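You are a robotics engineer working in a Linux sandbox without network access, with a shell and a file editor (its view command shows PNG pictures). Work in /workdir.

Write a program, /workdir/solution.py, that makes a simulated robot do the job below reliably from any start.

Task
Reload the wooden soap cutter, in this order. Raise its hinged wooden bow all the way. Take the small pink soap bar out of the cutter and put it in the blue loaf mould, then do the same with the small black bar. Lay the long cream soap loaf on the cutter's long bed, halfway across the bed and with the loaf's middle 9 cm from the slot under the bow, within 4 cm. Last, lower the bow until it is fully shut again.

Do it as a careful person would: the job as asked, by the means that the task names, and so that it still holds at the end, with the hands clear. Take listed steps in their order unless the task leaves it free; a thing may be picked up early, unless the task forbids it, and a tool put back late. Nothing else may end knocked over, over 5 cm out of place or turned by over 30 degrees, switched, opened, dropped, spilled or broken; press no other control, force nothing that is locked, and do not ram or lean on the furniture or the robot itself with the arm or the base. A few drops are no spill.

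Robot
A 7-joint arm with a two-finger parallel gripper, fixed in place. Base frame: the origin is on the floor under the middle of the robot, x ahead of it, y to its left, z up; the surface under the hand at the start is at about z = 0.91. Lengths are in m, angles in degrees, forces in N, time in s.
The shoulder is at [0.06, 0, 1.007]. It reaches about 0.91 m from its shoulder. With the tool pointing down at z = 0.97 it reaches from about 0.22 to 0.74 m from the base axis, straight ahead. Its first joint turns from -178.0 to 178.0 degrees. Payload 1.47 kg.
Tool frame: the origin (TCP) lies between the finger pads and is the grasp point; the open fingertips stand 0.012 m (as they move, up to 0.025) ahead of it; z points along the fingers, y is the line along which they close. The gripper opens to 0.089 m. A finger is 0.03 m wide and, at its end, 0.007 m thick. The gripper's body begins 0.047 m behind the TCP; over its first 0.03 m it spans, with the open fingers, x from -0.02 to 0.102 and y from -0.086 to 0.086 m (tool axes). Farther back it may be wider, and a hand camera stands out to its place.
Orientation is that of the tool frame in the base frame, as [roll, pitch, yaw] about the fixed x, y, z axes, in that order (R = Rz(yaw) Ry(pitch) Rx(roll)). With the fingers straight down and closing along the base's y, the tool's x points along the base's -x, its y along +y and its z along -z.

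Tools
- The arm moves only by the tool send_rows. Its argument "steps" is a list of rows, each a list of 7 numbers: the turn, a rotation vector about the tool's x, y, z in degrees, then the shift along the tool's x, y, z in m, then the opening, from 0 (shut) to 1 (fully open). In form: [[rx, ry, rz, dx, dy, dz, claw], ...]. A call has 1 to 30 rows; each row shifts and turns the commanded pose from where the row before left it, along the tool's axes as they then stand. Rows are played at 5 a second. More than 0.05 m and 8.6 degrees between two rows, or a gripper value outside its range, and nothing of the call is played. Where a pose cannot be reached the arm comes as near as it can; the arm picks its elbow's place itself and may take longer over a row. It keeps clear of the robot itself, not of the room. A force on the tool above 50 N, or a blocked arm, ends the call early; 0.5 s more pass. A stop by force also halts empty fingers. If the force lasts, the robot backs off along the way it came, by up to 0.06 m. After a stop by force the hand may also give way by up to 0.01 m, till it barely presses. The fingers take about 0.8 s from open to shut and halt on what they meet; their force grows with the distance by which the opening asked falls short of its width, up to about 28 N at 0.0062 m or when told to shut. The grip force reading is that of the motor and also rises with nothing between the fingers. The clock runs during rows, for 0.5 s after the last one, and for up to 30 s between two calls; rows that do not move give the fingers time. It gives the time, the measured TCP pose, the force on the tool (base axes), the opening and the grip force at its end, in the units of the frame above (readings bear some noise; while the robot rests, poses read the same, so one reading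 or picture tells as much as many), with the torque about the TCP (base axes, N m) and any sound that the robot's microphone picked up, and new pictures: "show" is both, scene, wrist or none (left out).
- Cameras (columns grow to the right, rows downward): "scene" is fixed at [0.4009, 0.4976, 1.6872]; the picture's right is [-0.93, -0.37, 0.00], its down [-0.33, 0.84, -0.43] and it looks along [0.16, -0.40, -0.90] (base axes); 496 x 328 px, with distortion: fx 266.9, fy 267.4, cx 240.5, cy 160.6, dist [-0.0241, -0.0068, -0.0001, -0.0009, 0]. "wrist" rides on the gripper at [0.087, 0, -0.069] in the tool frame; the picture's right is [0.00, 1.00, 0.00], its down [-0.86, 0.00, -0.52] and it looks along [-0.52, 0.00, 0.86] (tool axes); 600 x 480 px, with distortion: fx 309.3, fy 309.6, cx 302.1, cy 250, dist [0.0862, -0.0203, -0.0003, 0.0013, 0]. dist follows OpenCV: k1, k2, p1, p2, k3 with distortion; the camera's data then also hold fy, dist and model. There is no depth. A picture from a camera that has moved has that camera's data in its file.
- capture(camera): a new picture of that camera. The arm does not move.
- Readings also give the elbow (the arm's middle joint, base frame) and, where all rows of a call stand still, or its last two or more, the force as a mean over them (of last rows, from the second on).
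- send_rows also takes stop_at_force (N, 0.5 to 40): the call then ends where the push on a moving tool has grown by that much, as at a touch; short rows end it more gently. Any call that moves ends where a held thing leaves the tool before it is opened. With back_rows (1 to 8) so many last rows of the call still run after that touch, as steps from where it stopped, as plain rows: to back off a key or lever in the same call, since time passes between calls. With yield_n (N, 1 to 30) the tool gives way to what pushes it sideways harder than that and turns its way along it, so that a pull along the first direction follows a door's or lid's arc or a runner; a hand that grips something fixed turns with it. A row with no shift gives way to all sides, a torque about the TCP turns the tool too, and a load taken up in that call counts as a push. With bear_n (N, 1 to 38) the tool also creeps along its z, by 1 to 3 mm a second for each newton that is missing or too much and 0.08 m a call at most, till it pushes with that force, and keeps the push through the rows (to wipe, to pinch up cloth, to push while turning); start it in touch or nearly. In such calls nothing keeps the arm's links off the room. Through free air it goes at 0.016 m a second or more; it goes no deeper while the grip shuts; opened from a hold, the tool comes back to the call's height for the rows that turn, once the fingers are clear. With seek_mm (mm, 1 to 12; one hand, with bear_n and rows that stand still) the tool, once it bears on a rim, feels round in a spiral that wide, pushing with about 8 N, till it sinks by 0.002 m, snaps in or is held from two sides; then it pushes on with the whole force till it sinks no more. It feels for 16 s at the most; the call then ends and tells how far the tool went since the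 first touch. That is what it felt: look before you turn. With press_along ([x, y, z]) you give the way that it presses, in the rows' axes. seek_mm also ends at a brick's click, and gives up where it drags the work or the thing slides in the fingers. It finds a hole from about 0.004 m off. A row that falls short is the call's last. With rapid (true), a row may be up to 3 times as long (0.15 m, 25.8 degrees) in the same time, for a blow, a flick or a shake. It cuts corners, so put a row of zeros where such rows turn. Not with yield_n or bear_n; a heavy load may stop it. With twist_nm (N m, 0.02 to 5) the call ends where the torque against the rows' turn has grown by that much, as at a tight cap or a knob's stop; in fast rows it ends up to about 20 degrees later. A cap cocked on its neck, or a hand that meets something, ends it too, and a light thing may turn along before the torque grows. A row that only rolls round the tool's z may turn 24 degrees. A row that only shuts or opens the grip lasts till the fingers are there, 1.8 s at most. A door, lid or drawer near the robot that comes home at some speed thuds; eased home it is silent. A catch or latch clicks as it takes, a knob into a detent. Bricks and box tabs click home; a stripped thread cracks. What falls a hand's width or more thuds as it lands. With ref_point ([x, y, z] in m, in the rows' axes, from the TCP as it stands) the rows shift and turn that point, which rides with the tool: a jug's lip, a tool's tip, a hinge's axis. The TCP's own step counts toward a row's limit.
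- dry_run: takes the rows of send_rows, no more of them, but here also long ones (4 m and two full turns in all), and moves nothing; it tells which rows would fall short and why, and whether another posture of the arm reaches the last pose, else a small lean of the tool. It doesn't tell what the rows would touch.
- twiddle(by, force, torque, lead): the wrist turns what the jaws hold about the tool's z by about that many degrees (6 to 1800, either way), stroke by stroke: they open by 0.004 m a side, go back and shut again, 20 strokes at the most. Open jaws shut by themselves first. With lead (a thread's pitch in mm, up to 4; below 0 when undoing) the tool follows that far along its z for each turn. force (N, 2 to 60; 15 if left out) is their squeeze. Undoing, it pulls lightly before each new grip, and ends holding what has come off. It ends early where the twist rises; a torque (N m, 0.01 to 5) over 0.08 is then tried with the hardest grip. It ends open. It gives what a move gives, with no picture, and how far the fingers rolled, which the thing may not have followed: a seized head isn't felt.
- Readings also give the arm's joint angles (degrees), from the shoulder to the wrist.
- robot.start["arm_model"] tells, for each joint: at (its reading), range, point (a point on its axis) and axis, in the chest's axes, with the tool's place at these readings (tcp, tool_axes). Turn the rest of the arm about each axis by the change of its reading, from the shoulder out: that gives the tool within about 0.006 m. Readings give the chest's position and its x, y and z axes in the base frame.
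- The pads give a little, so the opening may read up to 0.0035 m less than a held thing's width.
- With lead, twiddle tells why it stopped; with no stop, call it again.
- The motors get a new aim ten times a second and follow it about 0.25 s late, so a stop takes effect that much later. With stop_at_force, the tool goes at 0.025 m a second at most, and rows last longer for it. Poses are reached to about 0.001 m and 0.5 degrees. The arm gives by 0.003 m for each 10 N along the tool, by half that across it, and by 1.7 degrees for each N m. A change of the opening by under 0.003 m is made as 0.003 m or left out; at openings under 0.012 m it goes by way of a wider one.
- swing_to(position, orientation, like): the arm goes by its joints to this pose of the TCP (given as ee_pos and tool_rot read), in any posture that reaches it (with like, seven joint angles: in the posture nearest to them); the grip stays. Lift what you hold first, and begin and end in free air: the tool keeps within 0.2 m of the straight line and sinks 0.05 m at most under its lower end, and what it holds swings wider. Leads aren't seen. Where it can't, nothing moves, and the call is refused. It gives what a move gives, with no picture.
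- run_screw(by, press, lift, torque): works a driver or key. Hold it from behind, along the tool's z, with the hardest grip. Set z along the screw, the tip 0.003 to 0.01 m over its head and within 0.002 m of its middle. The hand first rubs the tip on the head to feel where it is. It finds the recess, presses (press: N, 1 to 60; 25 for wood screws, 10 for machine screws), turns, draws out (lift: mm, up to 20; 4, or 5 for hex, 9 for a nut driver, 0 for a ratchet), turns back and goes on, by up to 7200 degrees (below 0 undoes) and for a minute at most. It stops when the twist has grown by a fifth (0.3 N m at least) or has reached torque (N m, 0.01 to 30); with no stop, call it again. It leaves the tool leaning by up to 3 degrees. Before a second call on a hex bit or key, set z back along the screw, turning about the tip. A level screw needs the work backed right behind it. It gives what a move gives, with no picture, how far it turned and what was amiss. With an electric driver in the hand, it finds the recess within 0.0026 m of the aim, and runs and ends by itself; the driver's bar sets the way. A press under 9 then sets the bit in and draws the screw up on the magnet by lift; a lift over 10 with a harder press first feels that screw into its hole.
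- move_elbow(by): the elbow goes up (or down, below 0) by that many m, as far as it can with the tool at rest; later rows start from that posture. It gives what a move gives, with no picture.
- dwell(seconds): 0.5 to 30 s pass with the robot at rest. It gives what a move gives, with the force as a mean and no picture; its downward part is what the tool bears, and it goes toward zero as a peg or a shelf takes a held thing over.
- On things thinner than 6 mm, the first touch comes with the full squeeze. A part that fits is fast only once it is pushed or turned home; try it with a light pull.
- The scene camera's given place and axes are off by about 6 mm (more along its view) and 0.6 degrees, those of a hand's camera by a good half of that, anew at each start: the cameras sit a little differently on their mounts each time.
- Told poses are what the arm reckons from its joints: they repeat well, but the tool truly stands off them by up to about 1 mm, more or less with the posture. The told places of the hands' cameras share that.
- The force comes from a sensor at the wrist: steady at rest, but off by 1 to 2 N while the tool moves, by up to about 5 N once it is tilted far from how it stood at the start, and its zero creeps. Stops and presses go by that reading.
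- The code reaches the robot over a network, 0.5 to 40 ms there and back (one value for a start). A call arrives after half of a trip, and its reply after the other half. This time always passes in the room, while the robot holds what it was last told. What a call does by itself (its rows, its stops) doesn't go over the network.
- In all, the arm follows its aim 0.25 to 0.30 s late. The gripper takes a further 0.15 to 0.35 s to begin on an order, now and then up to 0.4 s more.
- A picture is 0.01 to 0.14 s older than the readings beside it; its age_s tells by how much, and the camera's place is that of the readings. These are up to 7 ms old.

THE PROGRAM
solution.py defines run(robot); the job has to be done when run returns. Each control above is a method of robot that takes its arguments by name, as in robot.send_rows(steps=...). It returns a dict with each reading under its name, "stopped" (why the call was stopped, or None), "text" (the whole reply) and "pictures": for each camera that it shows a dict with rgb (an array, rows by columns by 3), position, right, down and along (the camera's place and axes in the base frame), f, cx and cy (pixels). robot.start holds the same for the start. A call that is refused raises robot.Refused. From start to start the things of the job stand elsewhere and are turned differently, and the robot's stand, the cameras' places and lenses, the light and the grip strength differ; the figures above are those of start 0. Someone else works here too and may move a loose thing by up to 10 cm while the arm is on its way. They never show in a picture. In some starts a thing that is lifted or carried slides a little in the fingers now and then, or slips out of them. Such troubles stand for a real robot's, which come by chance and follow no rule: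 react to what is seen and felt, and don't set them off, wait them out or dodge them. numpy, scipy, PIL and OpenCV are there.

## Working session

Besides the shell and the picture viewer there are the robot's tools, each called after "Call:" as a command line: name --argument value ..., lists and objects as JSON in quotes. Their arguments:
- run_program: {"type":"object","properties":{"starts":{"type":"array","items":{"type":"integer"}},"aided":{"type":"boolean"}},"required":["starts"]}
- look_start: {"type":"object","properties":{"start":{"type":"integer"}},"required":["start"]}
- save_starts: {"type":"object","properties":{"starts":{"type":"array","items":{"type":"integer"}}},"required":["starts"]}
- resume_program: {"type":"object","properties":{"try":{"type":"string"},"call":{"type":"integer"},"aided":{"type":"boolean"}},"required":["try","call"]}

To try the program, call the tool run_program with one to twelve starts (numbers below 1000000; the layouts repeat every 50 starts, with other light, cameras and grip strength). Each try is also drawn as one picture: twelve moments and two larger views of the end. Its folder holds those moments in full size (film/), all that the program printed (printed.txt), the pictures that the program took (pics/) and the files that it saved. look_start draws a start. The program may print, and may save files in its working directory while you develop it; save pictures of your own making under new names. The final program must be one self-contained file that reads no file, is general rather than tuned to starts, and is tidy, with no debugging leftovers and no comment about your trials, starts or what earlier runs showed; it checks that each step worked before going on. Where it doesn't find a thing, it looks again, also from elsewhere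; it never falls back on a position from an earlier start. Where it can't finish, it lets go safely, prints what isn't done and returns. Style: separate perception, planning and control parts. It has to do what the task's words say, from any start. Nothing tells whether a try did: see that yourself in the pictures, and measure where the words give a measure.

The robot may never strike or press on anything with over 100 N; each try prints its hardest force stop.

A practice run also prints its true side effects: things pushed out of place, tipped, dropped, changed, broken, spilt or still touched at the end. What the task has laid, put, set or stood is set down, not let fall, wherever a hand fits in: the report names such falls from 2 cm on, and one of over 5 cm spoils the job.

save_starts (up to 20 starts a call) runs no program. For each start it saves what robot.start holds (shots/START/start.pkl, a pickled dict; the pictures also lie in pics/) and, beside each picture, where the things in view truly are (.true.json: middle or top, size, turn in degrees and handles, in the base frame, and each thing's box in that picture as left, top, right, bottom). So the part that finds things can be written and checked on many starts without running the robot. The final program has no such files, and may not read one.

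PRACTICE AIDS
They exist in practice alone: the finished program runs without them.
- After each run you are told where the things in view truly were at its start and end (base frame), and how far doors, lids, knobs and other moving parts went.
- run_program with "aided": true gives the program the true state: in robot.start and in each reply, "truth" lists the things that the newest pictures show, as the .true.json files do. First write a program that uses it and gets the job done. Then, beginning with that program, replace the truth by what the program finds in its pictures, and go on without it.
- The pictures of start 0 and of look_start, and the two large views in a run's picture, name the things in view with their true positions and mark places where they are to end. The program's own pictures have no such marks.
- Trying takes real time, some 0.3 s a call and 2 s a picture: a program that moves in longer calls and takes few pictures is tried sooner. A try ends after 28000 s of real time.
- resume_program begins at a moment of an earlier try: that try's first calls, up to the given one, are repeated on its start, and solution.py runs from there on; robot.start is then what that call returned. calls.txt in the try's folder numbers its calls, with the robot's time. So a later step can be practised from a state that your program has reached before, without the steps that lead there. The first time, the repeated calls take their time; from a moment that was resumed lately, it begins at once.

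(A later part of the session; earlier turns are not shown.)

```bash
cd /workdir && ls src dev && wc -l src/*.py && cat src/10_base.py
```

```text
dev:
blk.py
bott.py
bowd.py
build.py
cal.py
cal2.py
case.py
col.py
common.py
data.py
explore1.py
explore2.py
explore3.py
fing.py
fing2.py
fing3.py
harness.py
kin.py
mosaic.py
mw.py
plantest.py
replay.py
shape.py
shape2.py
show.py
starts.py
stats.py
stats2.py
strip.py
sv.py
tr.sh
wall.py
xlib.py

src:
10_base.py
20_perception.py
30_planning.py
40_control.py
50_job.py
  352 src/10_base.py
  441 src/20_perception.py
  379 src/30_planning.py
   71 src/40_control.py
  237 src/50_job.py
 1480 total
"""Reload the wooden soap cutter.

Raise the bow, put the pink and then the black bar in the mould, lay the loaf on
the bed, lower the bow.  The parts of this file: geometry, the shapes of the things,
perception, planning, control, and the job.  Poses are 4x4 matrices in the base
frame; lengths are in metres and angles in degrees.
"""
import itertools

import cv2
import numpy as np
from scipy.spatial.transform import Rotation

# ======================================================================= geometry

X, Y, Z = np.eye(3)
CORNER_SIGNS = np.array(list(itertools.product((-1.0, 1.0), repeat=3)))


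def pose_of(rotation, position):
    """Pose, or stack of poses, from rotation matrices and positions."""
    rotation, position = np.asarray(rotation, float), np.asarray(position, float)
    pose = np.zeros(np.broadcast_shapes(rotation.shape[:-2], position.shape[:-1]) + (4, 4))
    pose[..., :3, :3], pose[..., :3, 3], pose[..., 3, 3] = rotation, position, 1.0
    return pose


def shift(x=0.0, y=0.0, z=0.0):
    return pose_of(np.eye(3), np.stack(np.broadcast_arrays(x, y, z), axis=-1))


def turn(axis, degrees=1.0):
    """Pose that turns about `axis`, by `degrees` times the length of that axis."""
    vector = np.asarray(axis, float) * np.radians(degrees)[..., None]
    matrix = Rotation.from_rotvec(vector.reshape(-1, 3)).as_matrix()
    return pose_of(matrix.reshape(vector.shape + (3,)), np.zeros(3))


def inverse(pose):
    back = np.swapaxes(pose[..., :3, :3], -1, -2)
    return pose_of(back, -(back @ pose[..., :3, 3:])[..., 0])


def carry(pose, points):
    """Points given in the frame `pose`, in the frame that the pose is given in."""
    return np.asarray(points) @ np.swapaxes(pose[..., :3, :3], -1, -2) + pose[..., None, :3, 3]


def turn_vector(pose):
    return Rotation.from_matrix(pose[..., :3, :3]).as_rotvec(degrees=True)


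def difference(a, b):
    """Distance and angle between two poses."""
    step = inverse(a) @ b
    return np.linalg.norm(step[..., :3, 3], axis=-1), np.linalg.norm(turn_vector(step), axis=-1)


def wrap(degrees, period=360.0):
    return (degrees + period / 2) % period - period / 2


def excess(value, limit, scale):
    """How far a value lies above a limit, in units of `scale`."""
    return np.maximum(value - limit, 0.0) / scale


def minimise(cost, seeds, low, high, rounds=26, tries=40):
    """Improve each seed by random steps, giving up the worse ones on the way.

    Values with equal bounds keep what the seed says.  Returns the best row and its cost.
    """
    random = np.random.default_rng(0)
    best, low, high = np.array(seeds, float), np.array(low, float), np.array(high, float)
    free = high > low
    for number, size in enumerate(np.geomspace(0.3, 0.02, rounds)):
        shape = (len(best), max(tries, 160 // len(best)), best.shape[1])
        steps = random.normal(size=shape) * (random.random(shape) < 0.4) * size * (high - low)
        steps[:, 0] = 0.0
        rows = np.where(free, np.clip(best[:, None] + steps, low, high), best[:, None])
        costs = cost(rows.reshape(-1, shape[2])).reshape(shape[:2])
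        best, costs = rows[np.arange(len(best)), costs.argmin(axis=1)], costs.min(axis=1)
        order = np.argsort(costs)
        best = best[order[:max(2, (len(best) + 1) // 2)] if number % 3 == 2 else order]
    return best[0], float(costs.min())


class Boxes:
    """A set of oriented boxes, each with the room that it likes to have around it."""

    def __init__(self, frames, half, margin=0.0):
        self.frames = np.asarray(frames, float).reshape(-1, 4, 4)
        self.half = np.asarray(half, float).reshape(-1, 3)
        self.margin = np.broadcast_to(margin, len(self.half))

    @classmethod
    def spanning(cls, *spans, margin=0.0):
        """Boxes from (x0, x1, y0, y1, z0, z1)."""
        ends = np.array(spans, float).reshape(-1, 3, 2)
        return cls(pose_of(np.eye(3), ends.mean(2)), np.ptp(ends, axis=2) / 2, margin)

    def __add__(self, other):
        return Boxes(np.r_[self.frames, other.frames], np.r_[self.half, other.half],
                     np.r_[self.margin, other.margin])

    def at(self, pose):
        return Boxes(pose @ self.frames, self.half, self.margin)

    def grown(self, by):
        return Boxes(self.frames, self.half + by, self.margin)

    def corners(self):
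        return carry(self.frames, CORNER_SIGNS * self.half[:, None])


NO_BOXES = Boxes(np.zeros((0, 4, 4)), np.zeros((0, 3)))


def box_gaps(frames_a, half_a, frames_b, half_b):
    """Gap between pairs of boxes along their best separating axis (< 0: they overlap)."""
    b = inverse(frames_a) @ frames_b
    edges = np.swapaxes(b[:, :3, :3], 1, 2)
    crossed = np.cross(np.eye(3)[None, :, None], edges[:, None]).reshape(-1, 9, 3)
    axes = np.concatenate([np.broadcast_to(np.eye(3), edges.shape), edges, crossed], axis=1)
    length = np.linalg.norm(axes, axis=2)
    gap = (np.abs(axes @ b[:, :3, 3:]) - np.abs(axes) @ half_a[..., None]
           - np.abs(axes @ b[:, :3, :3]) @ half_b[..., None])[..., 0]
    return np.where(length > 1e-3, gap / np.maximum(length, 1e-3), -np.inf).max(axis=1)


def extent(pose, half, direction):
    """How far a box reaches from its middle along a direction."""
    return np.abs(np.einsum("...ij,...i->...j", pose[..., :3, :3], direction)) @ half


# ========================================================= the shapes of the things

COUNTER = 0.910
PINK, BLACK, LOAF, MOULD, CUTTER = "pink bar", "black bar", "loaf", "mould", "cutter"

# Soap: half sizes about the middle.
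SOAP = {PINK: np.array([0.0125, 0.026, 0.029]),
        BLACK: np.array([0.0125, 0.026, 0.029]),
        LOAF: np.array([0.026, 0.079, 0.029])}

# Cutter: the origin is on the counter under the hinge, x points from the bed's free
# edge to its fence, y from the slot along the long bed.
BED_TOP = 0.046
BED_SPAN = (-0.1453, -0.030, 0.0, 0.2653)
BED_MIDDLE = -0.090
LOAF_FROM_SLOT = 0.093
HINGE = shift(z=0.040)
BOW_SHUT, BOW_OPEN = 0.0, 68.0
CUTTER_WOOD = Boxes.spanning(BED_SPAN + (0.030, BED_TOP),
                             (-0.0326, -0.0180, 0.0017, 0.2659, 0.021, 0.1143),
                             (-0.1453, -0.0192, -0.1253, -0.0037, 0.030, BED_TOP), margin=0.004)
CUTTER_FITTINGS = Boxes.spanning((-0.196, 0.016, -0.023, 0.044, 0.0, 0.022),
                                 (-0.170, -0.010, 0.180, 0.250, 0.0, 0.022),
                                 (-0.096, -0.066, -0.105, -0.075, BED_TOP, 0.070), margin=0.004)

# Bow, about its hinge: top bar, rear post, front post; the wire runs between the posts.
BOW_WIDTH, BOW_SLOPE = 0.018, 5.2
BOW_WOOD = Boxes([shift(-0.086, -0.0045, 0.1041) @ turn(Z, 2.1) @ turn(Y, -BOW_SLOPE) @ turn(X, 0.9),
                  shift(0.0004, -0.0005, 0.0654) @ turn(Z, -4.0),
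                  shift(-0.165, -0.0037, 0.043) @ turn(Z, -47.0) @ turn(Y, 4.6)],
                 [(0.0975, 0.0082, 0.0162), (0.0068, 0.0099, 0.0755), (0.0118, 0.0081, 0.0593)],
                 margin=0.006)
BOW_WIRE = Boxes.spanning((-0.165, 0.0, -0.003, 0.0, -0.012, 0.002), margin=0.004)

# Mould: the origin is on the counter under its middle, y runs along it.
MOULD_RIM, MOULD_FLOOR = 0.0692, 0.005
MOULD_INSIDE = (0.026, 0.080)
MOULD_OUTSIDE = Boxes.spanning((-0.036, 0.036, -0.090, 0.090, 0.0645, MOULD_RIM),
                               (-0.032, 0.032, -0.079, 0.079, 0.003, 0.0645))
MOULD_WALLS = Boxes.spanning((-0.036, -0.026, -0.090, 0.090, 0.0, MOULD_RIM),
                             (0.026, 0.036, -0.090, 0.090, 0.0, MOULD_RIM),
                             (-0.036, 0.036, -0.090, -0.080, 0.0, MOULD_RIM),
                             (-0.036, 0.036, 0.080, 0.090, 0.0, MOULD_RIM), margin=0.003)

# Room, about the foot of the wall behind the hinge (x points into the wall): the wall,
# its cupboard, the strip where bottles stand, which is low where the bow swings, and
# the end of the counter beyond the cutter, where an appliance stands.
ALONG_WALL = Boxes.spanning((0.0, 0.1, -2.0, 2.0, 0.0, 1.0),
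                            (-0.235, 0.1, -2.0, 2.0, 0.51, 1.0),
                            (-0.135, 0.1, -2.0, -0.11, 0.0, 0.30),
                            (-0.135, 0.1, -0.11, 0.11, 0.0, 0.175),
                            (-0.135, 0.1, 0.11, 2.0, 0.0, 0.30),
                            (-0.62, 0.1, -2.0, -0.29, 0.0, 0.29), margin=0.008)
BEHIND_BOW = Boxes.spanning((0.13, 0.30, -0.11, 0.11, 0.0, 0.28), margin=0.008)
COUNTER_DEPTH = 0.618
COUNTER_TOP = Boxes.spanning((-2.0, 2.0, -2.0, 2.0, COUNTER - 0.1, COUNTER), margin=0.002)

# Robot.  The hand is given in the tool frame.
SHOULDER = np.array([0.06, 0.0, 1.007])
PEDESTAL = Boxes.spanning((-0.02, 0.14, -0.08, 0.08, 0.6, 1.09), margin=0.02)
FLANGE_TO_TCP, WRIST_OFFSET, ARM_LENGTH = 0.247, 0.076, 0.642
FULL_OPENING = 0.089
FINGERS_DOWN = pose_of(np.diag([1.0, -1.0, -1.0]), np.zeros(3))
WRIST_CAMERA = pose_of(np.array([(0, 1, 0), (-0.8553, 0, -0.5181), (-0.5181, 0, 0.8553)]).T,
                       (0.087, 0.0, -0.069))
HAND_BODY = Boxes.spanning((-0.028, 0.028, -0.051, 0.051, -0.090, -0.048),
                           (-0.037, 0.037, -0.051, 0.051, -0.175, -0.090),
                           (-0.061, -0.030, -0.017, 0.017, -0.127, -0.086),
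                           (0.068, 0.110, -0.022, 0.022, -0.105, -0.062),
                           (0.030, 0.090, -0.010, 0.010, -0.135, -0.090),
                           (-0.042, 0.042, -0.042, 0.042, -0.305, -0.175), margin=0.008)
OPEN_FINGERS = Boxes.spanning((-0.0135, 0.0135, 0.0442, 0.0447, -0.03, 0.0099),
                              (-0.0146, 0.0146, 0.0447, 0.0529, -0.03, 0.0107))
OPEN_FINGERS += OPEN_FINGERS.at(turn(Z, 180.0))


def fingertip(opening):
    """How far the fingertips stand ahead of the TCP."""
    return float(np.interp(opening, (0.025, 0.055, 0.072, 0.089), (0.0245, 0.021, 0.0175, 0.012)))


def fingers(opening):
    """Pads, the ribs on their backs, knuckles and links."""
    tip, inner = fingertip(opening), opening / 2
    outer = float(np.interp(opening, (0.0, 0.025, 0.055, 0.089), (0.052, 0.063, 0.077, 0.087)))
    parts = ((0.015, inner, inner + 0.007, tip - 0.045, tip, 0.002),
             (0.011, inner, inner + 0.013, tip - 0.045, tip - 0.010, 0.002),
             (0.015, inner, inner + 0.024, tip - 0.060, tip - 0.043, 0.004),
             (0.015, inner, outer, -0.090, tip - 0.058, 0.004))
    return sum((Boxes.spanning((-x, x, side * y0, side * y1, z0, z1), margin=margin)
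                for x, y0, y1, z0, z1, margin in parts for side in (-1, 1)), NO_BOXES)


def hand(opening):
    return fingers(opening) + HAND_BODY


def soap_box(name):
    return Boxes(np.eye(4), SOAP[name], margin=0.002)


def bow_frame(cutter, angle):
    return cutter @ HINGE @ turn(Y, angle)


def holder_of(name):
    return CUTTER if name == LOAF else MOULD


def laid_flat(pose):
    """The pose, turned by the least that stands one of its axes upright."""
    axis = pose[:3, np.abs(pose[2, :3]).argmax()]
    axis = axis * np.sign(axis[2])
    about = np.cross(axis, Z) / max(np.hypot(*axis[:2]), 1e-9)
    return pose_of((turn(about, np.degrees(np.arccos(min(axis[2], 1.0)))) @ pose)[:3, :3], pose[:3, 3])


class Load:
    """A piece of soap in the fingers: the axis it is gripped across, and its pose in the tool frame."""

    def __init__(self, name, axis, held):
        self.name, self.axis, self.held = name, axis, held
        self.width = 2 * SOAP[name][axis]


class World:
    """What is known of the room: the last seen pose of each thing, and the bow's angle."""

    def __init__(self, scene_camera):
        self.poses = {}
        self.bow = BOW_SHUT
        self.wall = None
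        self.load = None
        self.dead_ends = []
        self.fixtures = COUNTER_TOP + PEDESTAL + Boxes(scene_camera, (0.05, 0.05, 0.04), 0.01)

    def move(self, name, pose):
        """Note a new pose; soap that lies in or on the thing goes with it."""
        if name in self.poses and name != CUTTER:
            alike = pose @ turn(np.r_[[0 * X], np.eye(3)], 180.0)
            pose = alike[difference(self.poses[name], alike)[1].argmin()]
        if name in self.poses and name not in SOAP:
            for rider in SOAP.keys() & self.poses.keys():
                if self.is_over(name, self.poses[rider][:3, 3]):
                    self.poses[rider] = pose @ inverse(self.poses[name]) @ self.poses[rider]
        self.poses[name] = pose

    def take(self, name, axis, tool):
        self.load = Load(name, axis, inverse(tool) @ self.poses.pop(name))

    def let_go(self, tool):
        load, self.load = self.load, None
        self.poses[load.name] = self.resting(load.name, tool @ load.held)

    def resting(self, name, pose):
        """Where soap at this pose comes to lie."""
        pose = laid_flat(pose)
        pose[2, 3] = self.surface(pose[:3, 3]) + extent(pose, SOAP[name], Z)
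        return pose

    def lies_flat(self, name):
        if name not in SOAP:
            return True
        distance, angle = difference(self.poses[name], self.resting(name, self.poses[name]))
        return distance < 0.004 and angle < 4.0

    def bow_frame(self):
        return bow_frame(self.poses[CUTTER], self.bow)

    def boxes(self, name):
        pose = self.poses[name]
        if name == CUTTER:
            return (CUTTER_WOOD + CUTTER_FITTINGS).at(pose) + (BOW_WOOD + BOW_WIRE).at(self.bow_frame())
        return (MOULD_WALLS if name == MOULD else soap_box(name)).at(pose)

    def things(self, without=()):
        return sum((self.boxes(name) for name in self.poses if name not in without), NO_BOXES)

    def room(self):
        if self.wall is None:
            return self.fixtures
        if CUTTER not in self.poses:
            return self.fixtures + ALONG_WALL.at(self.wall)
        along, across = (inverse(self.wall) @ self.poses[CUTTER])[1::-1, 3]
        return self.fixtures + (ALONG_WALL + BEHIND_BOW.at(shift(across))).at(self.wall @ shift(y=along))

    def obstacles(self, without=()):
        return self.room() + self.things(without)

    def hand(self, opening):
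        """The hand with its load, in the tool frame."""
        return hand(opening) + (soap_box(self.load.name).at(self.load.held) if self.load else NO_BOXES)

    def is_over(self, holder, points):
        """Whether points lie over the cutter's beds, or over the mould's floor."""
        if holder not in self.poses:
            return np.zeros(np.shape(points)[:-1], bool)
        x, y, _ = np.moveaxis((points - self.poses[holder][:3, 3]) @ self.poses[holder][:3, :3], -1, 0)
        if holder == MOULD:
            return (np.abs(x) < MOULD_INSIDE[0]) & (np.abs(y) < MOULD_INSIDE[1])
        return (BED_SPAN[0] < x) & (x < BED_SPAN[1]) & (-0.125 < y) & (y < BED_SPAN[3])

    def surface(self, points):
        """Height of what lies under points."""
        return COUNTER + BED_TOP * self.is_over(CUTTER, points) + MOULD_FLOOR * self.is_over(MOULD, points)

    def in_place(self, name):
        if name not in self.poses:
            return False
        soap = inverse(self.poses[holder_of(name)]) @ self.poses[name]
        x, y, z = soap[:3, 3]
        if name != LOAF:
            return self.is_over(MOULD, self.poses[name][:3, 3]) and z < MOULD_RIM - 0.015
        return (abs(x - BED_MIDDLE) < 0.012 and abs(y - LOAF_FROM_SLOT) < 0.025
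                and y - extent(soap, SOAP[LOAF], Y) > 0.003
                and abs(z - extent(soap, SOAP[LOAF], Z) - BED_TOP) < 0.008
                and abs(soap[1, 1]) > np.cos(np.radians(8.0)))
```

```bash
cd /workdir && cat src/20_perception.py
```

```text
# ===================================================================== perception
# A thing is found by its colour, then its model is fitted to the edges in the picture.

FACES = np.array([np.flatnonzero(CORNER_SIGNS[:, axis] == sign) for axis in range(3) for sign in (-1, 1)])
EDGES = np.array([(*np.intersect1d(FACES[a], FACES[b]), a, b)
                  for a, b in itertools.combinations(range(6), 2) if a // 2 != b // 2])

# How freely a fit may shift (m) and turn (degrees) a thing, and turn the bow.
RESTING = np.array([0.03, 0.03, 0.0008, 0.4, 0.4, 15.0, 10.0])
LEANING = np.array([0.03, 0.03, 0.02, 20.0, 20.0, 20.0, 10.0])
GRIPPED = np.array([0.008, 0.0007, 0.008, 0.5, 10.0, 0.5, 10.0])
MOUNTED = np.array([0.004, 0.004, 0.004, 0.3, 0.3, 0.3, 10.0])

# The map of the counter, as seen from above.
MAP_CELL, MAP_CORNER, MAP_SIZE = 0.005, np.array([-0.40, -0.50]), (290, 330)
MAP_POINTS = MAP_CORNER + MAP_CELL * np.dstack(np.meshgrid(*map(np.arange, MAP_SIZE)))

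WOOD, FINGERS = "wood", "fingers"
CAMERA_ERROR = {"scene": 0.012, "wrist": 0.004}
WAYS_UP = np.array([turn(X, 0.0), turn(X, 90.0), turn(Y, 90.0)])


def between(value, low, high, soft):
    return np.clip(np.minimum(value - low, high - value) / soft + 0.5, 0.0, 1.0)


def colour_evidence(name, tint):
    """How much each pixel looks like a thing, from its tint relative to the counter's."""
    red, yellow, light = np.moveaxis(tint, -1, 0)
    green = yellow - 1.4 * red
    if name == WOOD:
        return between(red, -0.07, 0.08, 0.03) * between(yellow, -0.10, 0.11, 0.03) * between(green, -0.07, 0.06, 0.03)
    if name == CUTTER:
        return between(yellow, 0.15, 9.0, 0.10) * between(red, -0.01, 0.40, 0.04)
    if name == MOULD:
        return between(red, -9.0, -0.33, 0.10) * between(yellow, -0.75, -0.10, 0.10)
    if name == PINK:
        return between(green, -0.55, -0.12, 0.08) * between(red, -0.20, 0.30, 0.06) * between(yellow, -0.40, 0.05, 0.06)
    if name == LOAF:
        return (between(green, 0.05, 0.22, 0.04) * between(red, -0.22, 0.01, 0.04)
                * between(yellow, -0.19, 0.15, 0.04) * between(light, -1.2, 9.0, 0.4))
    if name == FINGERS:
        return between(light, -9.0, -0.6, 0.4) * between(yellow, -0.60, 0.20, 0.15)
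    return (between(light + 2.8 * np.abs(red + 0.22), -9.0, -0.12, 0.25)
            * between(red, -0.40, 0.30, 0.08) * between(yellow, -9.0, 0.60, 0.2))


def ray_depths(eye, rays, frames, half):
    """Distance along each ray to the nearest of some boxes; frames may be stacked hypotheses."""
    origin = ((eye - frames[..., None, :3, 3]) @ frames[..., :3, :3]).astype(np.float32)
    along = rays.astype(np.float32) @ frames[..., :3, :3].astype(np.float32)
    inverse_along = 1.0 / (along + np.float32(1e-9))
    middle, reach = -origin * inverse_along, half[:, None].astype(np.float32) * np.abs(inverse_along)
    near, far = middle - reach, middle + reach
    near = np.maximum(np.maximum(near[..., 0], near[..., 1]), near[..., 2])
    far = np.minimum(np.minimum(far[..., 0], far[..., 1]), far[..., 2])
    return np.where((near < far) & (near > 0), near, np.inf).min(axis=-2, initial=np.inf)


class View:
    """A picture without distortion, as tints (red over green, green over blue, lightness)."""

    def __init__(self, picture):
        self.pose = pose_of(np.array([picture[axis] for axis in ("right", "down", "along")]).T,
                            picture["position"])
        self.focal = np.array([picture["f"], picture.get("fy", picture["f"])])
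        self.centre = np.array([picture["cx"], picture["cy"]])
        lens = (np.r_[np.c_[np.diag(self.focal), self.centre], [Z]],
                np.array(picture.get("dist", np.zeros(5)), float))
        rgb = np.asarray(picture["rgb"], np.float32)
        cover = cv2.undistort(np.ones(rgb.shape[:2], np.float32), *lens)
        self.valid = cv2.erode(cover, np.ones((9, 9)), borderValue=0.0)
        red, green, blue = np.moveaxis(np.log(cv2.GaussianBlur(cv2.undistort(rgb, *lens), (0, 0), 0.7) + 6), -1, 0)
        self.tint = np.dstack([red - green, green - blue, (red + green + blue) / 3])
        self.counter_tint = None
        self._evidence = {}

    @property
    def eye(self):
        return self.pose[:3, 3]

    def evidence(self, name):
        if name not in self._evidence:
            tint = cv2.GaussianBlur(self.tint, (0, 0), 0.9) - self.counter_tint
            self._evidence[name] = colour_evidence(name, tint).astype(np.float32)
        return self._evidence[name]

    def project(self, points):
        """Pixels of points; those behind the camera land far outside the picture."""
        local = (points - self.eye) @ self.pose[:3, :3]
        pixels = self.centre + self.focal * local[..., :2] / np.maximum(local[..., 2:], 0.01)
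        return np.where(local[..., 2:] > 0.01, pixels, -1e4)

    def rays(self, pixels):
        rays = np.c_[(pixels - self.centre) / self.focal, np.ones(len(pixels))] @ self.pose[:3, :3].T
        return rays / np.linalg.norm(rays, axis=1, keepdims=True)

    @staticmethod
    def sample(image, pixels):
        """Values of an image at a (rows, columns, 2) array of pixels."""
        return cv2.remap(image, pixels.astype(np.float32), None, cv2.INTER_LINEAR)

    def from_above(self, image, height):
        """The image laid out on the map, taking all in it to be at one height."""
        points = np.dstack([MAP_POINTS, np.full(MAP_POINTS.shape[:2], height)])
        return self.sample(image, self.project(points))

    def wood_tint(self, cells):
        """Commonest tint near that of the counter's wood among some map cells, and how many have it."""
        tints = self.from_above(self.tint, COUNTER)[cells & (self.from_above(self.valid, COUNTER) > 0.9)]
        tint = np.array([0.20, 0.29, 4.6])
        for spread in (0.06, 0.05, 0.04, 0.03, 0.03, 0.03):
            weights = np.exp(-0.5 * (((tints - tint) / (spread, spread, 0.8)) ** 2).sum(axis=1))
            tint = (weights @ tints + 1e-3 * tint) / (weights.sum() + 1e-3)
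        return tint, weights.sum()


class Model:
    """The look of a thing: its boxes, and which of them are the bow's."""

    def __init__(self, name, boxes, on_bow=False):
        self.name, self.boxes = name, boxes
        self.on_bow = np.broadcast_to(on_bow, len(boxes.half))
        corners = self.corners(np.eye(4)).reshape(-1, 3)
        self.middle = (corners.min(axis=0) + corners.max(axis=0)) / 2
        self.radius = np.linalg.norm(np.ptp(corners, axis=0)) / 2

    def frames(self, pose, bow=0.0):
        """Frames of the parts, for one pose or a stack of them."""
        carriers = np.where(self.on_bow[:, None, None], bow_frame(pose, bow)[..., None, :, :],
                            pose[..., None, :, :])
        return carriers @ self.boxes.frames

    def corners(self, pose, bow=0.0):
        return carry(self.frames(pose, bow), CORNER_SIGNS * self.boxes.half[:, None])


MODELS = {CUTTER: Model(CUTTER, CUTTER_WOOD + BOW_WOOD, np.arange(6) >= 3),
          MOULD: Model(MOULD, MOULD_OUTSIDE),
          **{name: Model(name, soap_box(name)) for name in (LOAF, PINK, BLACK)}}
FINGER_MODEL = Model(FINGERS, OPEN_FINGERS.at(inverse(WRIST_CAMERA)))


class Outline:
    """Points on those edges of a model that show in a view, with their outward normals."""

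    def __init__(self, view, model, pose, bow, occluders):
        corners = model.corners(pose, bow)
        faces, middles = corners[:, FACES], corners.mean(axis=1)
        normals = np.cross(faces[:, :, 3] - faces[:, :, 0], faces[:, :, 2] - faces[:, :, 1])
        facing = (np.einsum("pfi,pfi->pf", normals, view.eye - faces.mean(axis=2))
                  * np.einsum("pfi,pfi->pf", normals, faces.mean(axis=2) - middles[:, None]) > 0)
        shown = facing[:, EDGES[:, 2:]].sum(axis=2)
        part, edge = np.nonzero((shown == 1) | (shown == 2) & (model.name in SOAP))
        first, last = (corners[part, EDGES[edge, end]] - view.eye for end in (0, 1))
        plane = np.cross(first, last)
        plane *= -np.sign(np.einsum("ei,ei->e", plane, middles[part] - view.eye))[:, None]
        angle = np.arctan2(np.linalg.norm(plane, axis=1), np.einsum("ei,ei->e", first, last))
        counts = np.clip(angle * view.focal[0] / 5, 2, 50).astype(int)
        which = np.repeat(np.arange(len(part)), counts)
        share = np.concatenate([np.linspace(0.5 / n + 0.03, 0.97 - 0.5 / n, n) for n in counts])
        weights = np.zeros((len(which), corners.shape[0] * 8))
        for end, weight in enumerate((1 - share, share)):
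            weights[np.arange(len(which)), (8 * part + EDGES[edge, end])[which]] = weight
        normal = (plane @ view.pose[:3, :2])[which]
        normal /= np.linalg.norm(normal, axis=1, keepdims=True) + 1e-12
        points = weights @ corners.reshape(-1, 3)
        pixels, distance = view.project(points), np.linalg.norm(points - view.eye, axis=1)
        outer = (shown[part, edge] == 1)[which]

        beside = view.rays(pixels + 4 * normal)
        bare = ~outer | np.isinf(ray_depths(view.eye, beside, model.frames(pose, bow), model.boxes.half))
        bare |= len(corners) == 1
        keep = bare & (view.sample(view.valid, pixels[None])[0] > 0.9)
        for rays in (beside, view.rays(pixels - 4 * normal)):
            keep &= ray_depths(view.eye, rays, occluders.frames, occluders.half) > distance - 0.002
        self.share = (keep & outer).sum() / max((bare & outer).sum(), 1)
        self.weights, self.pixels, self.normal, self.outer = (
            values[keep] for values in (weights, pixels, normal, outer))

    def match(self, view, evidence, radius):
        """How far outside each point the best edge lies, in pixels, and how good it is."""
        steps = np.arange(-radius - 5, radius + 6)
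        across = self.pixels[:, None] + steps[:, None] * self.normal[:, None]
        along = self.normal[:, None, ::-1] * (1.5, -1.5)
        tint = sum(view.sample(view.tint, across + side * along) for side in (-1, 0, 1)) / 3
        likeness = view.sample(evidence, across)
        valid = view.sample(view.valid, across) > 0.9

        def window(values, start, stop):
            return sum(values[:, 4 + offset:values.shape[1] - 4 + offset] for offset in range(start, stop)) / (stop - start)

        contrast = np.linalg.norm((window(tint, -2, 0) - window(tint, 1, 3)) * (2.0, 1.5, 1.0), axis=2)
        inside, outside = window(likeness, -4, -1), window(likeness, 2, 5)
        fitting = np.where(self.outer[:, None], (0.3 + 0.7 * inside) * (1 - 0.8 * outside),
                           0.6 * np.maximum(inside, outside))
        before, here, after = contrast[:, :-2], contrast[:, 1:-1], contrast[:, 2:]
        goodness = ((np.minimum(contrast / 0.25, 1.0) * fitting)[:, 1:-1]
                    * ((here >= before) & (here > after)) * valid[:, 5:-5])
        offsets = steps[5:-5] + 0.5 * (after - before) / np.maximum(2 * here - before - after, 1e-6)
        best = (goodness * np.exp(-0.5 * (steps[5:-5] / (radius + 1)) ** 2)).argmax(axis=1)
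        rows = np.arange(len(best))
        return np.where(goodness[rows, best] > 0, offsets[rows, best], 0.0), goodness[rows, best]


class Fit:
    """A model's pose, fitted from a guess to the edges in a view, and how well they agree."""

    def __init__(self, view, model, guess, bow, occluders, freedom, axes=np.eye(4), radii=(14, 9, 5, 3, 3)):
        pivot = pose_of(axes[:3, :3], guess[:3, 3])

        def placed(change):
            return (pivot @ shift(*change.T[:3]) @ turn(change[..., 3:6]) @ inverse(pivot) @ guess,
                    bow + change[..., 6])

        evidence, change = view.evidence(model.name), np.zeros(7)
        self.quality, self.share, self.doubt = 0.0, 0.0, np.inf
        self.pose, self.bow = guess, bow
        for radius in radii:
            outline = Outline(view, model, self.pose, self.bow, occluders)
            if outline.outer.sum() < 6:
                return
            offsets, goodness = outline.match(view, evidence, radius)
            corners = model.corners(*placed(change + 0.01 * np.diag(freedom))).reshape(7, -1, 3)
            slopes = ((view.project(outline.weights @ corners) - outline.pixels) * outline.normal).sum(axis=2).T / 0.01
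            step = np.zeros(7)
            for scale in np.geomspace(radius, max(radius / 5, 0.8), 5):
                weights = goodness / (1 + ((offsets - slopes @ step) / scale) ** 2) ** 2 / 2.5 ** 2
                certainty = slopes.T * weights @ slopes + np.eye(7)
                step = np.linalg.solve(certainty, slopes.T * weights @ offsets - change / freedom)
            change = change + step * freedom
            self.pose, self.bow = placed(change)
        agreeing = np.minimum(goodness / 0.5, 1.0) * between(np.abs(offsets - slopes @ step), -9.0, 1.8, 1.5)
        self.support = agreeing[outline.outer].sum() / (outline.outer.sum() + 3)
        self.fill = colour_fill(view, model, self.pose, self.bow, occluders)
        self.quality = (2 * self.support + self.fill) / 3
        self.share = outline.share
        spread = np.sqrt(np.diag(np.linalg.inv(certainty))) * freedom
        self.doubt = np.linalg.norm(spread[:3])


def colour_fill(view, model, pose, bow, occluders):
    """How much of what shows of a model has the thing's colour."""
    spots = np.array(list(itertools.product((-0.7, -0.25, 0.25, 0.7), repeat=3)))
    frames = model.frames(pose, bow)
    pixels = view.project(carry(frames, spots * model.boxes.half[:, None]).reshape(-1, 3))
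    rays = view.rays(pixels)
    shown = ((view.sample(view.valid, pixels[None])[0] > 0.9)
             & (ray_depths(view.eye, rays, frames, model.boxes.half)
                < ray_depths(view.eye, rays, occluders.frames, occluders.half)))
    return view.sample(view.evidence(model.name), pixels[None])[0][shown].sum() / (shown.sum() + 1)


def match_colour(view, model, middle, radius, occluders, placed, seeds, low, high):
    """Of the poses that `placed` makes from rows, the one that best covers the thing's colour."""
    grid = np.linspace(-radius, radius, 36)
    across = np.linalg.svd([middle - view.eye])[2][1:]
    pixels = view.project(middle + np.dstack(np.meshgrid(grid, grid)) @ across)
    shown = view.sample(view.valid, pixels) > 0.9
    worth = view.sample(view.evidence(model.name), pixels)[shown] - 0.4
    rays = view.rays(pixels[shown])
    hidden_beyond = ray_depths(view.eye, rays, occluders.frames, occluders.half)

    def cost(rows):
        return (ray_depths(view.eye, rays, model.frames(*placed(rows)), model.boxes.half) < hidden_beyond) @ -worth

    poses, bows = placed(minimise(cost, seeds, low, high, rounds=16, tries=12)[0][None])
    return poses[0], bows[0]


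def colour_spots(view, model, allowed, occluders):
    """Places on the map where there is a patch of a thing's colour and size, the likeliest first."""
    size, height = model.radius / MAP_CELL, COUNTER + 0.05
    evidence = view.from_above(view.evidence(model.name) * view.valid, height)
    peaks = cv2.GaussianBlur(evidence, (0, 0), 0.35 * size) - 0.8 * cv2.GaussianBlur(evidence, (0, 0), size)
    cells = allowed & (peaks > 0.08) & (peaks == cv2.dilate(peaks * allowed, np.ones((int(2 * size),) * 2)))
    spots = np.c_[MAP_POINTS[cells], np.full(cells.sum(), height)][np.argsort(-peaks[cells])]
    distances = np.linalg.norm(spots - view.eye, axis=1)
    depths = ray_depths(view.eye, (spots - view.eye) / distances[:, None], occluders.frames, occluders.half)
    return spots[depths > distances - 2 * model.radius]


def find_wall(worth):
    """Frame at the foot of the wall, from the strip of the map that holds the most wood."""
    points, width, best = MAP_POINTS[worth != 0], round(COUNTER_DEPTH / 0.002), (0.0, None)
    for angle in np.arange(-90.0, 135.0, 0.5):
        rows = np.clip(points @ turn(Z, angle)[:2, 0] / 0.002, 0, 700).astype(int)
        running = np.cumsum(np.bincount(rows, worth[worth != 0], 701))[:-1]
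        strips = running[width:] - running[:-width]
        if strips.max() > best[0]:
            best = strips.max(), turn(Z, angle) @ shift((strips.argmax() + width + 1) * 0.002, 0.0, COUNTER)
    return best[1]


class Eyes:
    """Keeps the world up to date from pictures."""

    def __init__(self, world):
        self.world = world
        self.tints = {"scene": [], "wrist": []}
        self.mount, self.mount_quality = WRIST_CAMERA, 0.6
        self.wood = np.zeros(MAP_POINTS.shape[:2])
        self.counter = np.ones(MAP_POINTS.shape[:2], bool)
        self.errors = {}

    def observe(self, picture, camera, tool, width, wanted=None):
        """Follow the known things and search for the others; gives those that were found."""
        world, view = self.world, self.calibrated(picture, camera, tool, width)
        if world.load and camera == "wrist":
            self.follow_load(view, tool, width)
        the_hand = world.hand(width).grown(0.002).at(tool)
        if sum(map(len, self.tints.values())) <= 6:
            self.map_counter(view, the_hand)
        found = set()
        for name in MODELS:
            if world.load and name == world.load.name:
                continue
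            if camera == "wrist" or name == wanted or name not in (PINK, BLACK, *world.poses):
                fit = self.find(view, name, the_hand + world.things(without=(name,)), name == wanted)
                if fit:
                    error = fit.doubt + CAMERA_ERROR[camera] * np.linalg.norm(fit.pose[:3, 3] - view.eye)
                    self.note(name, fit, error, name == wanted)
                    found.add(name)
        return found

    def calibrated(self, picture, camera, tool, width):
        """A view whose colours refer to the counter, and whose place to the fingers in it."""
        view = View(picture)
        tint, cells = view.wood_tint(self.counter)
        if cells > 500 or not self.tints[camera]:
            self.tints[camera].append(tint)
        view.counter_tint = np.median(self.tints[camera], axis=0)
        if camera == "wrist":
            if width > FULL_OPENING - 0.0005:
                view.pose = WRIST_CAMERA
                fit = Fit(view, FINGER_MODEL, WRIST_CAMERA, 0.0, NO_BOXES, MOUNTED, WRIST_CAMERA, (20, 12, 7, 4, 3))
                if fit.quality > self.mount_quality:
                    self.mount, self.mount_quality = WRIST_CAMERA @ inverse(fit.pose) @ WRIST_CAMERA, fit.quality
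            view.pose = tool @ self.mount
        return view

    def map_counter(self, view, occluders):
        """Add the wood in a view to the map, the nearer the surer, and place the wall anew."""
        sights = np.dstack([MAP_POINTS, np.full(self.wood.shape, COUNTER)]).reshape(-1, 3) - view.eye
        distances = np.linalg.norm(sights, axis=1)
        clear = np.isinf(ray_depths(view.eye, sights / distances[:, None], occluders.frames, occluders.half))
        worth = view.from_above((view.evidence(WOOD) - 0.08) * view.valid, COUNTER)
        self.wood += worth * (clear / distances ** 2).reshape(worth.shape)
        wall = self.world.wall = find_wall(self.wood)
        if wall is not None:
            self.counter = between((wall[:2, 3] - MAP_POINTS) @ wall[:2, 0], 0.0, COUNTER_DEPTH + 0.02, 0.001) > 0.5

    def note(self, name, fit, error, wanted):
        """Take a fit over, unless it only repeats less well what is known."""
        world = self.world
        if not wanted and name in world.poses and error > self.errors[name]:
            distance, angle = difference(world.poses[name], fit.pose)
            if distance < 3 * error and angle < 5.0:
                return
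        world.move(name, fit.pose)
        self.errors[name] = error
        if name == CUTTER and (fit.share > 0.88 or wanted and abs(fit.bow - world.bow) > 6.0):
            world.bow = float(fit.bow)

    def follow_load(self, view, tool, width):
        """Measure how the load sits between the pads."""
        load, model = self.world.load, MODELS[self.world.load.name]
        expected, occluders = tool @ load.held, hand(width).grown(0.002).at(tool)
        middle = tool @ shift(*load.held[:3, 3])

        def placed(rows):
            x, z, pitch = rows.T
            return middle @ shift(x, 0.0, z) @ turn(Y, pitch) @ inverse(middle) @ expected, 0 * x

        slid, _ = match_colour(view, model, expected[:3, 3], model.radius + 0.02, occluders, placed,
                               np.zeros((1, 3)), (-0.025, -0.025, -40.0), (0.025, 0.025, 40.0))
        fits = [Fit(view, model, guess, 0.0, occluders, GRIPPED, tool) for guess in (expected, slid)]
        fit = fits[int(fits[1].quality > fits[0].quality + 0.03)]
        self.errors[load.name] = np.inf
        if fit.quality > 0.6:
            load.held = inverse(tool) @ fit.pose

    def find(self, view, name, occluders, wanted):
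        """The best fit of a thing in a view, if it is good enough to believe."""
        world, model, allowed = self.world, MODELS[name], self.counter
        best, to_beat = None, 0.55 if name not in (PINK, BLACK, *world.poses) else 0.65
        if name in world.poses:
            last = world.poses[name]
            fit = Fit(view, model, last, world.bow, occluders, RESTING if world.lies_flat(name) else LEANING)
            if wanted:
                believed = fit.quality > (0.5 if difference(last, fit.pose)[0] < 0.004 else 0.65)
            else:
                believed = fit.quality > 0.75 and fit.share > 0.4
            if believed and fit.doubt < 0.006:
                best, to_beat = fit, max(to_beat, self.merit(name, fit, 1.0) + 0.02)
            if not wanted and (best or fit.share < 0.7):
                return best
            if not wanted:
                allowed = allowed & (np.linalg.norm(MAP_POINTS - last[:2, 3], axis=2) < 0.1 + model.radius)
        elif name in (PINK, BLACK) and not wanted:
            allowed = world.is_over(CUTTER, np.dstack([MAP_POINTS, 0 * self.wood]))

        spots = colour_spots(view, model, allowed, occluders)[:3 if name in SOAP else 1]
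        for leaning in (False, True):
            if leaning and not (wanted and name in SOAP and to_beat < 0.8):
                break
            for spot, way in itertools.product(spots, WAYS_UP if name in SOAP else WAYS_UP[:1]):
                fit = self.fit_at(view, name, spot, way, leaning, occluders)
                if self.merit(name, fit, fit.share) > to_beat and fit.doubt < 0.012:
                    best, to_beat = fit, self.merit(name, fit, fit.share)
        return best

    def merit(self, name, fit, share):
        """A fit's quality, less for what is hidden and for lying in an unusual way."""
        unusual = 0.0
        if name in SOAP:
            distance, angle = difference(fit.pose, self.world.resting(name, fit.pose))
            unusual = 0.05 * (1 - abs(fit.pose[2, 2])) + 0.08 * min(max(distance / 0.006, angle / 6.0), 1.0) ** 2
        return fit.quality - 0.3 * (1 - share) - unusual

    def fit_at(self, view, name, spot, way, leaning, occluders):
        """Fit of a thing about a spot, one way up; it lies flat unless it is `leaning`."""
        model, period = MODELS[name], 360.0 if name == CUTTER else 180.0

        def placed(rows):
            x, y, yaw, bow, gap, pitch, roll = rows.T
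            poses = shift(x, y, COUNTER) @ turn(Z, yaw) @ turn(X, pitch) @ turn(Y, roll) @ way @ shift(*-model.middle[:2])
            if name in SOAP:
                poses[:, 2, 3] = self.world.surface(poses[:, :3, 3]) + extent(poses, SOAP[name], Z) + gap
            return poses, bow

        sight, play = (spot - view.eye) / (spot - view.eye)[2], 0.03 + 0.25 * model.radius
        seeds = [(*(spot + rise * sight)[:2], yaw, bow, 0.0, 0.0, 0.0)
                 for rise in ((-0.025, 0.025) if name in SOAP else (0.0,))
                 for yaw in np.arange(0.0, period, 30.0)
                 for bow in ((BOW_SHUT, BOW_OPEN) if name == CUTTER else (0.0,))]
        low = np.r_[spot[:2] - play, -30.0, BOW_SHUT, np.array([0.0, -50.0, -50.0]) * leaning]
        high = np.r_[spot[:2] + play, period, BOW_OPEN, np.array([0.07, 50.0, 50.0]) * leaning]
        pose, bow = match_colour(view, model, spot, model.radius + play / 2, occluders, placed, seeds, low, high)
        return Fit(view, model, pose, bow, occluders, LEANING if leaning else RESTING)
```

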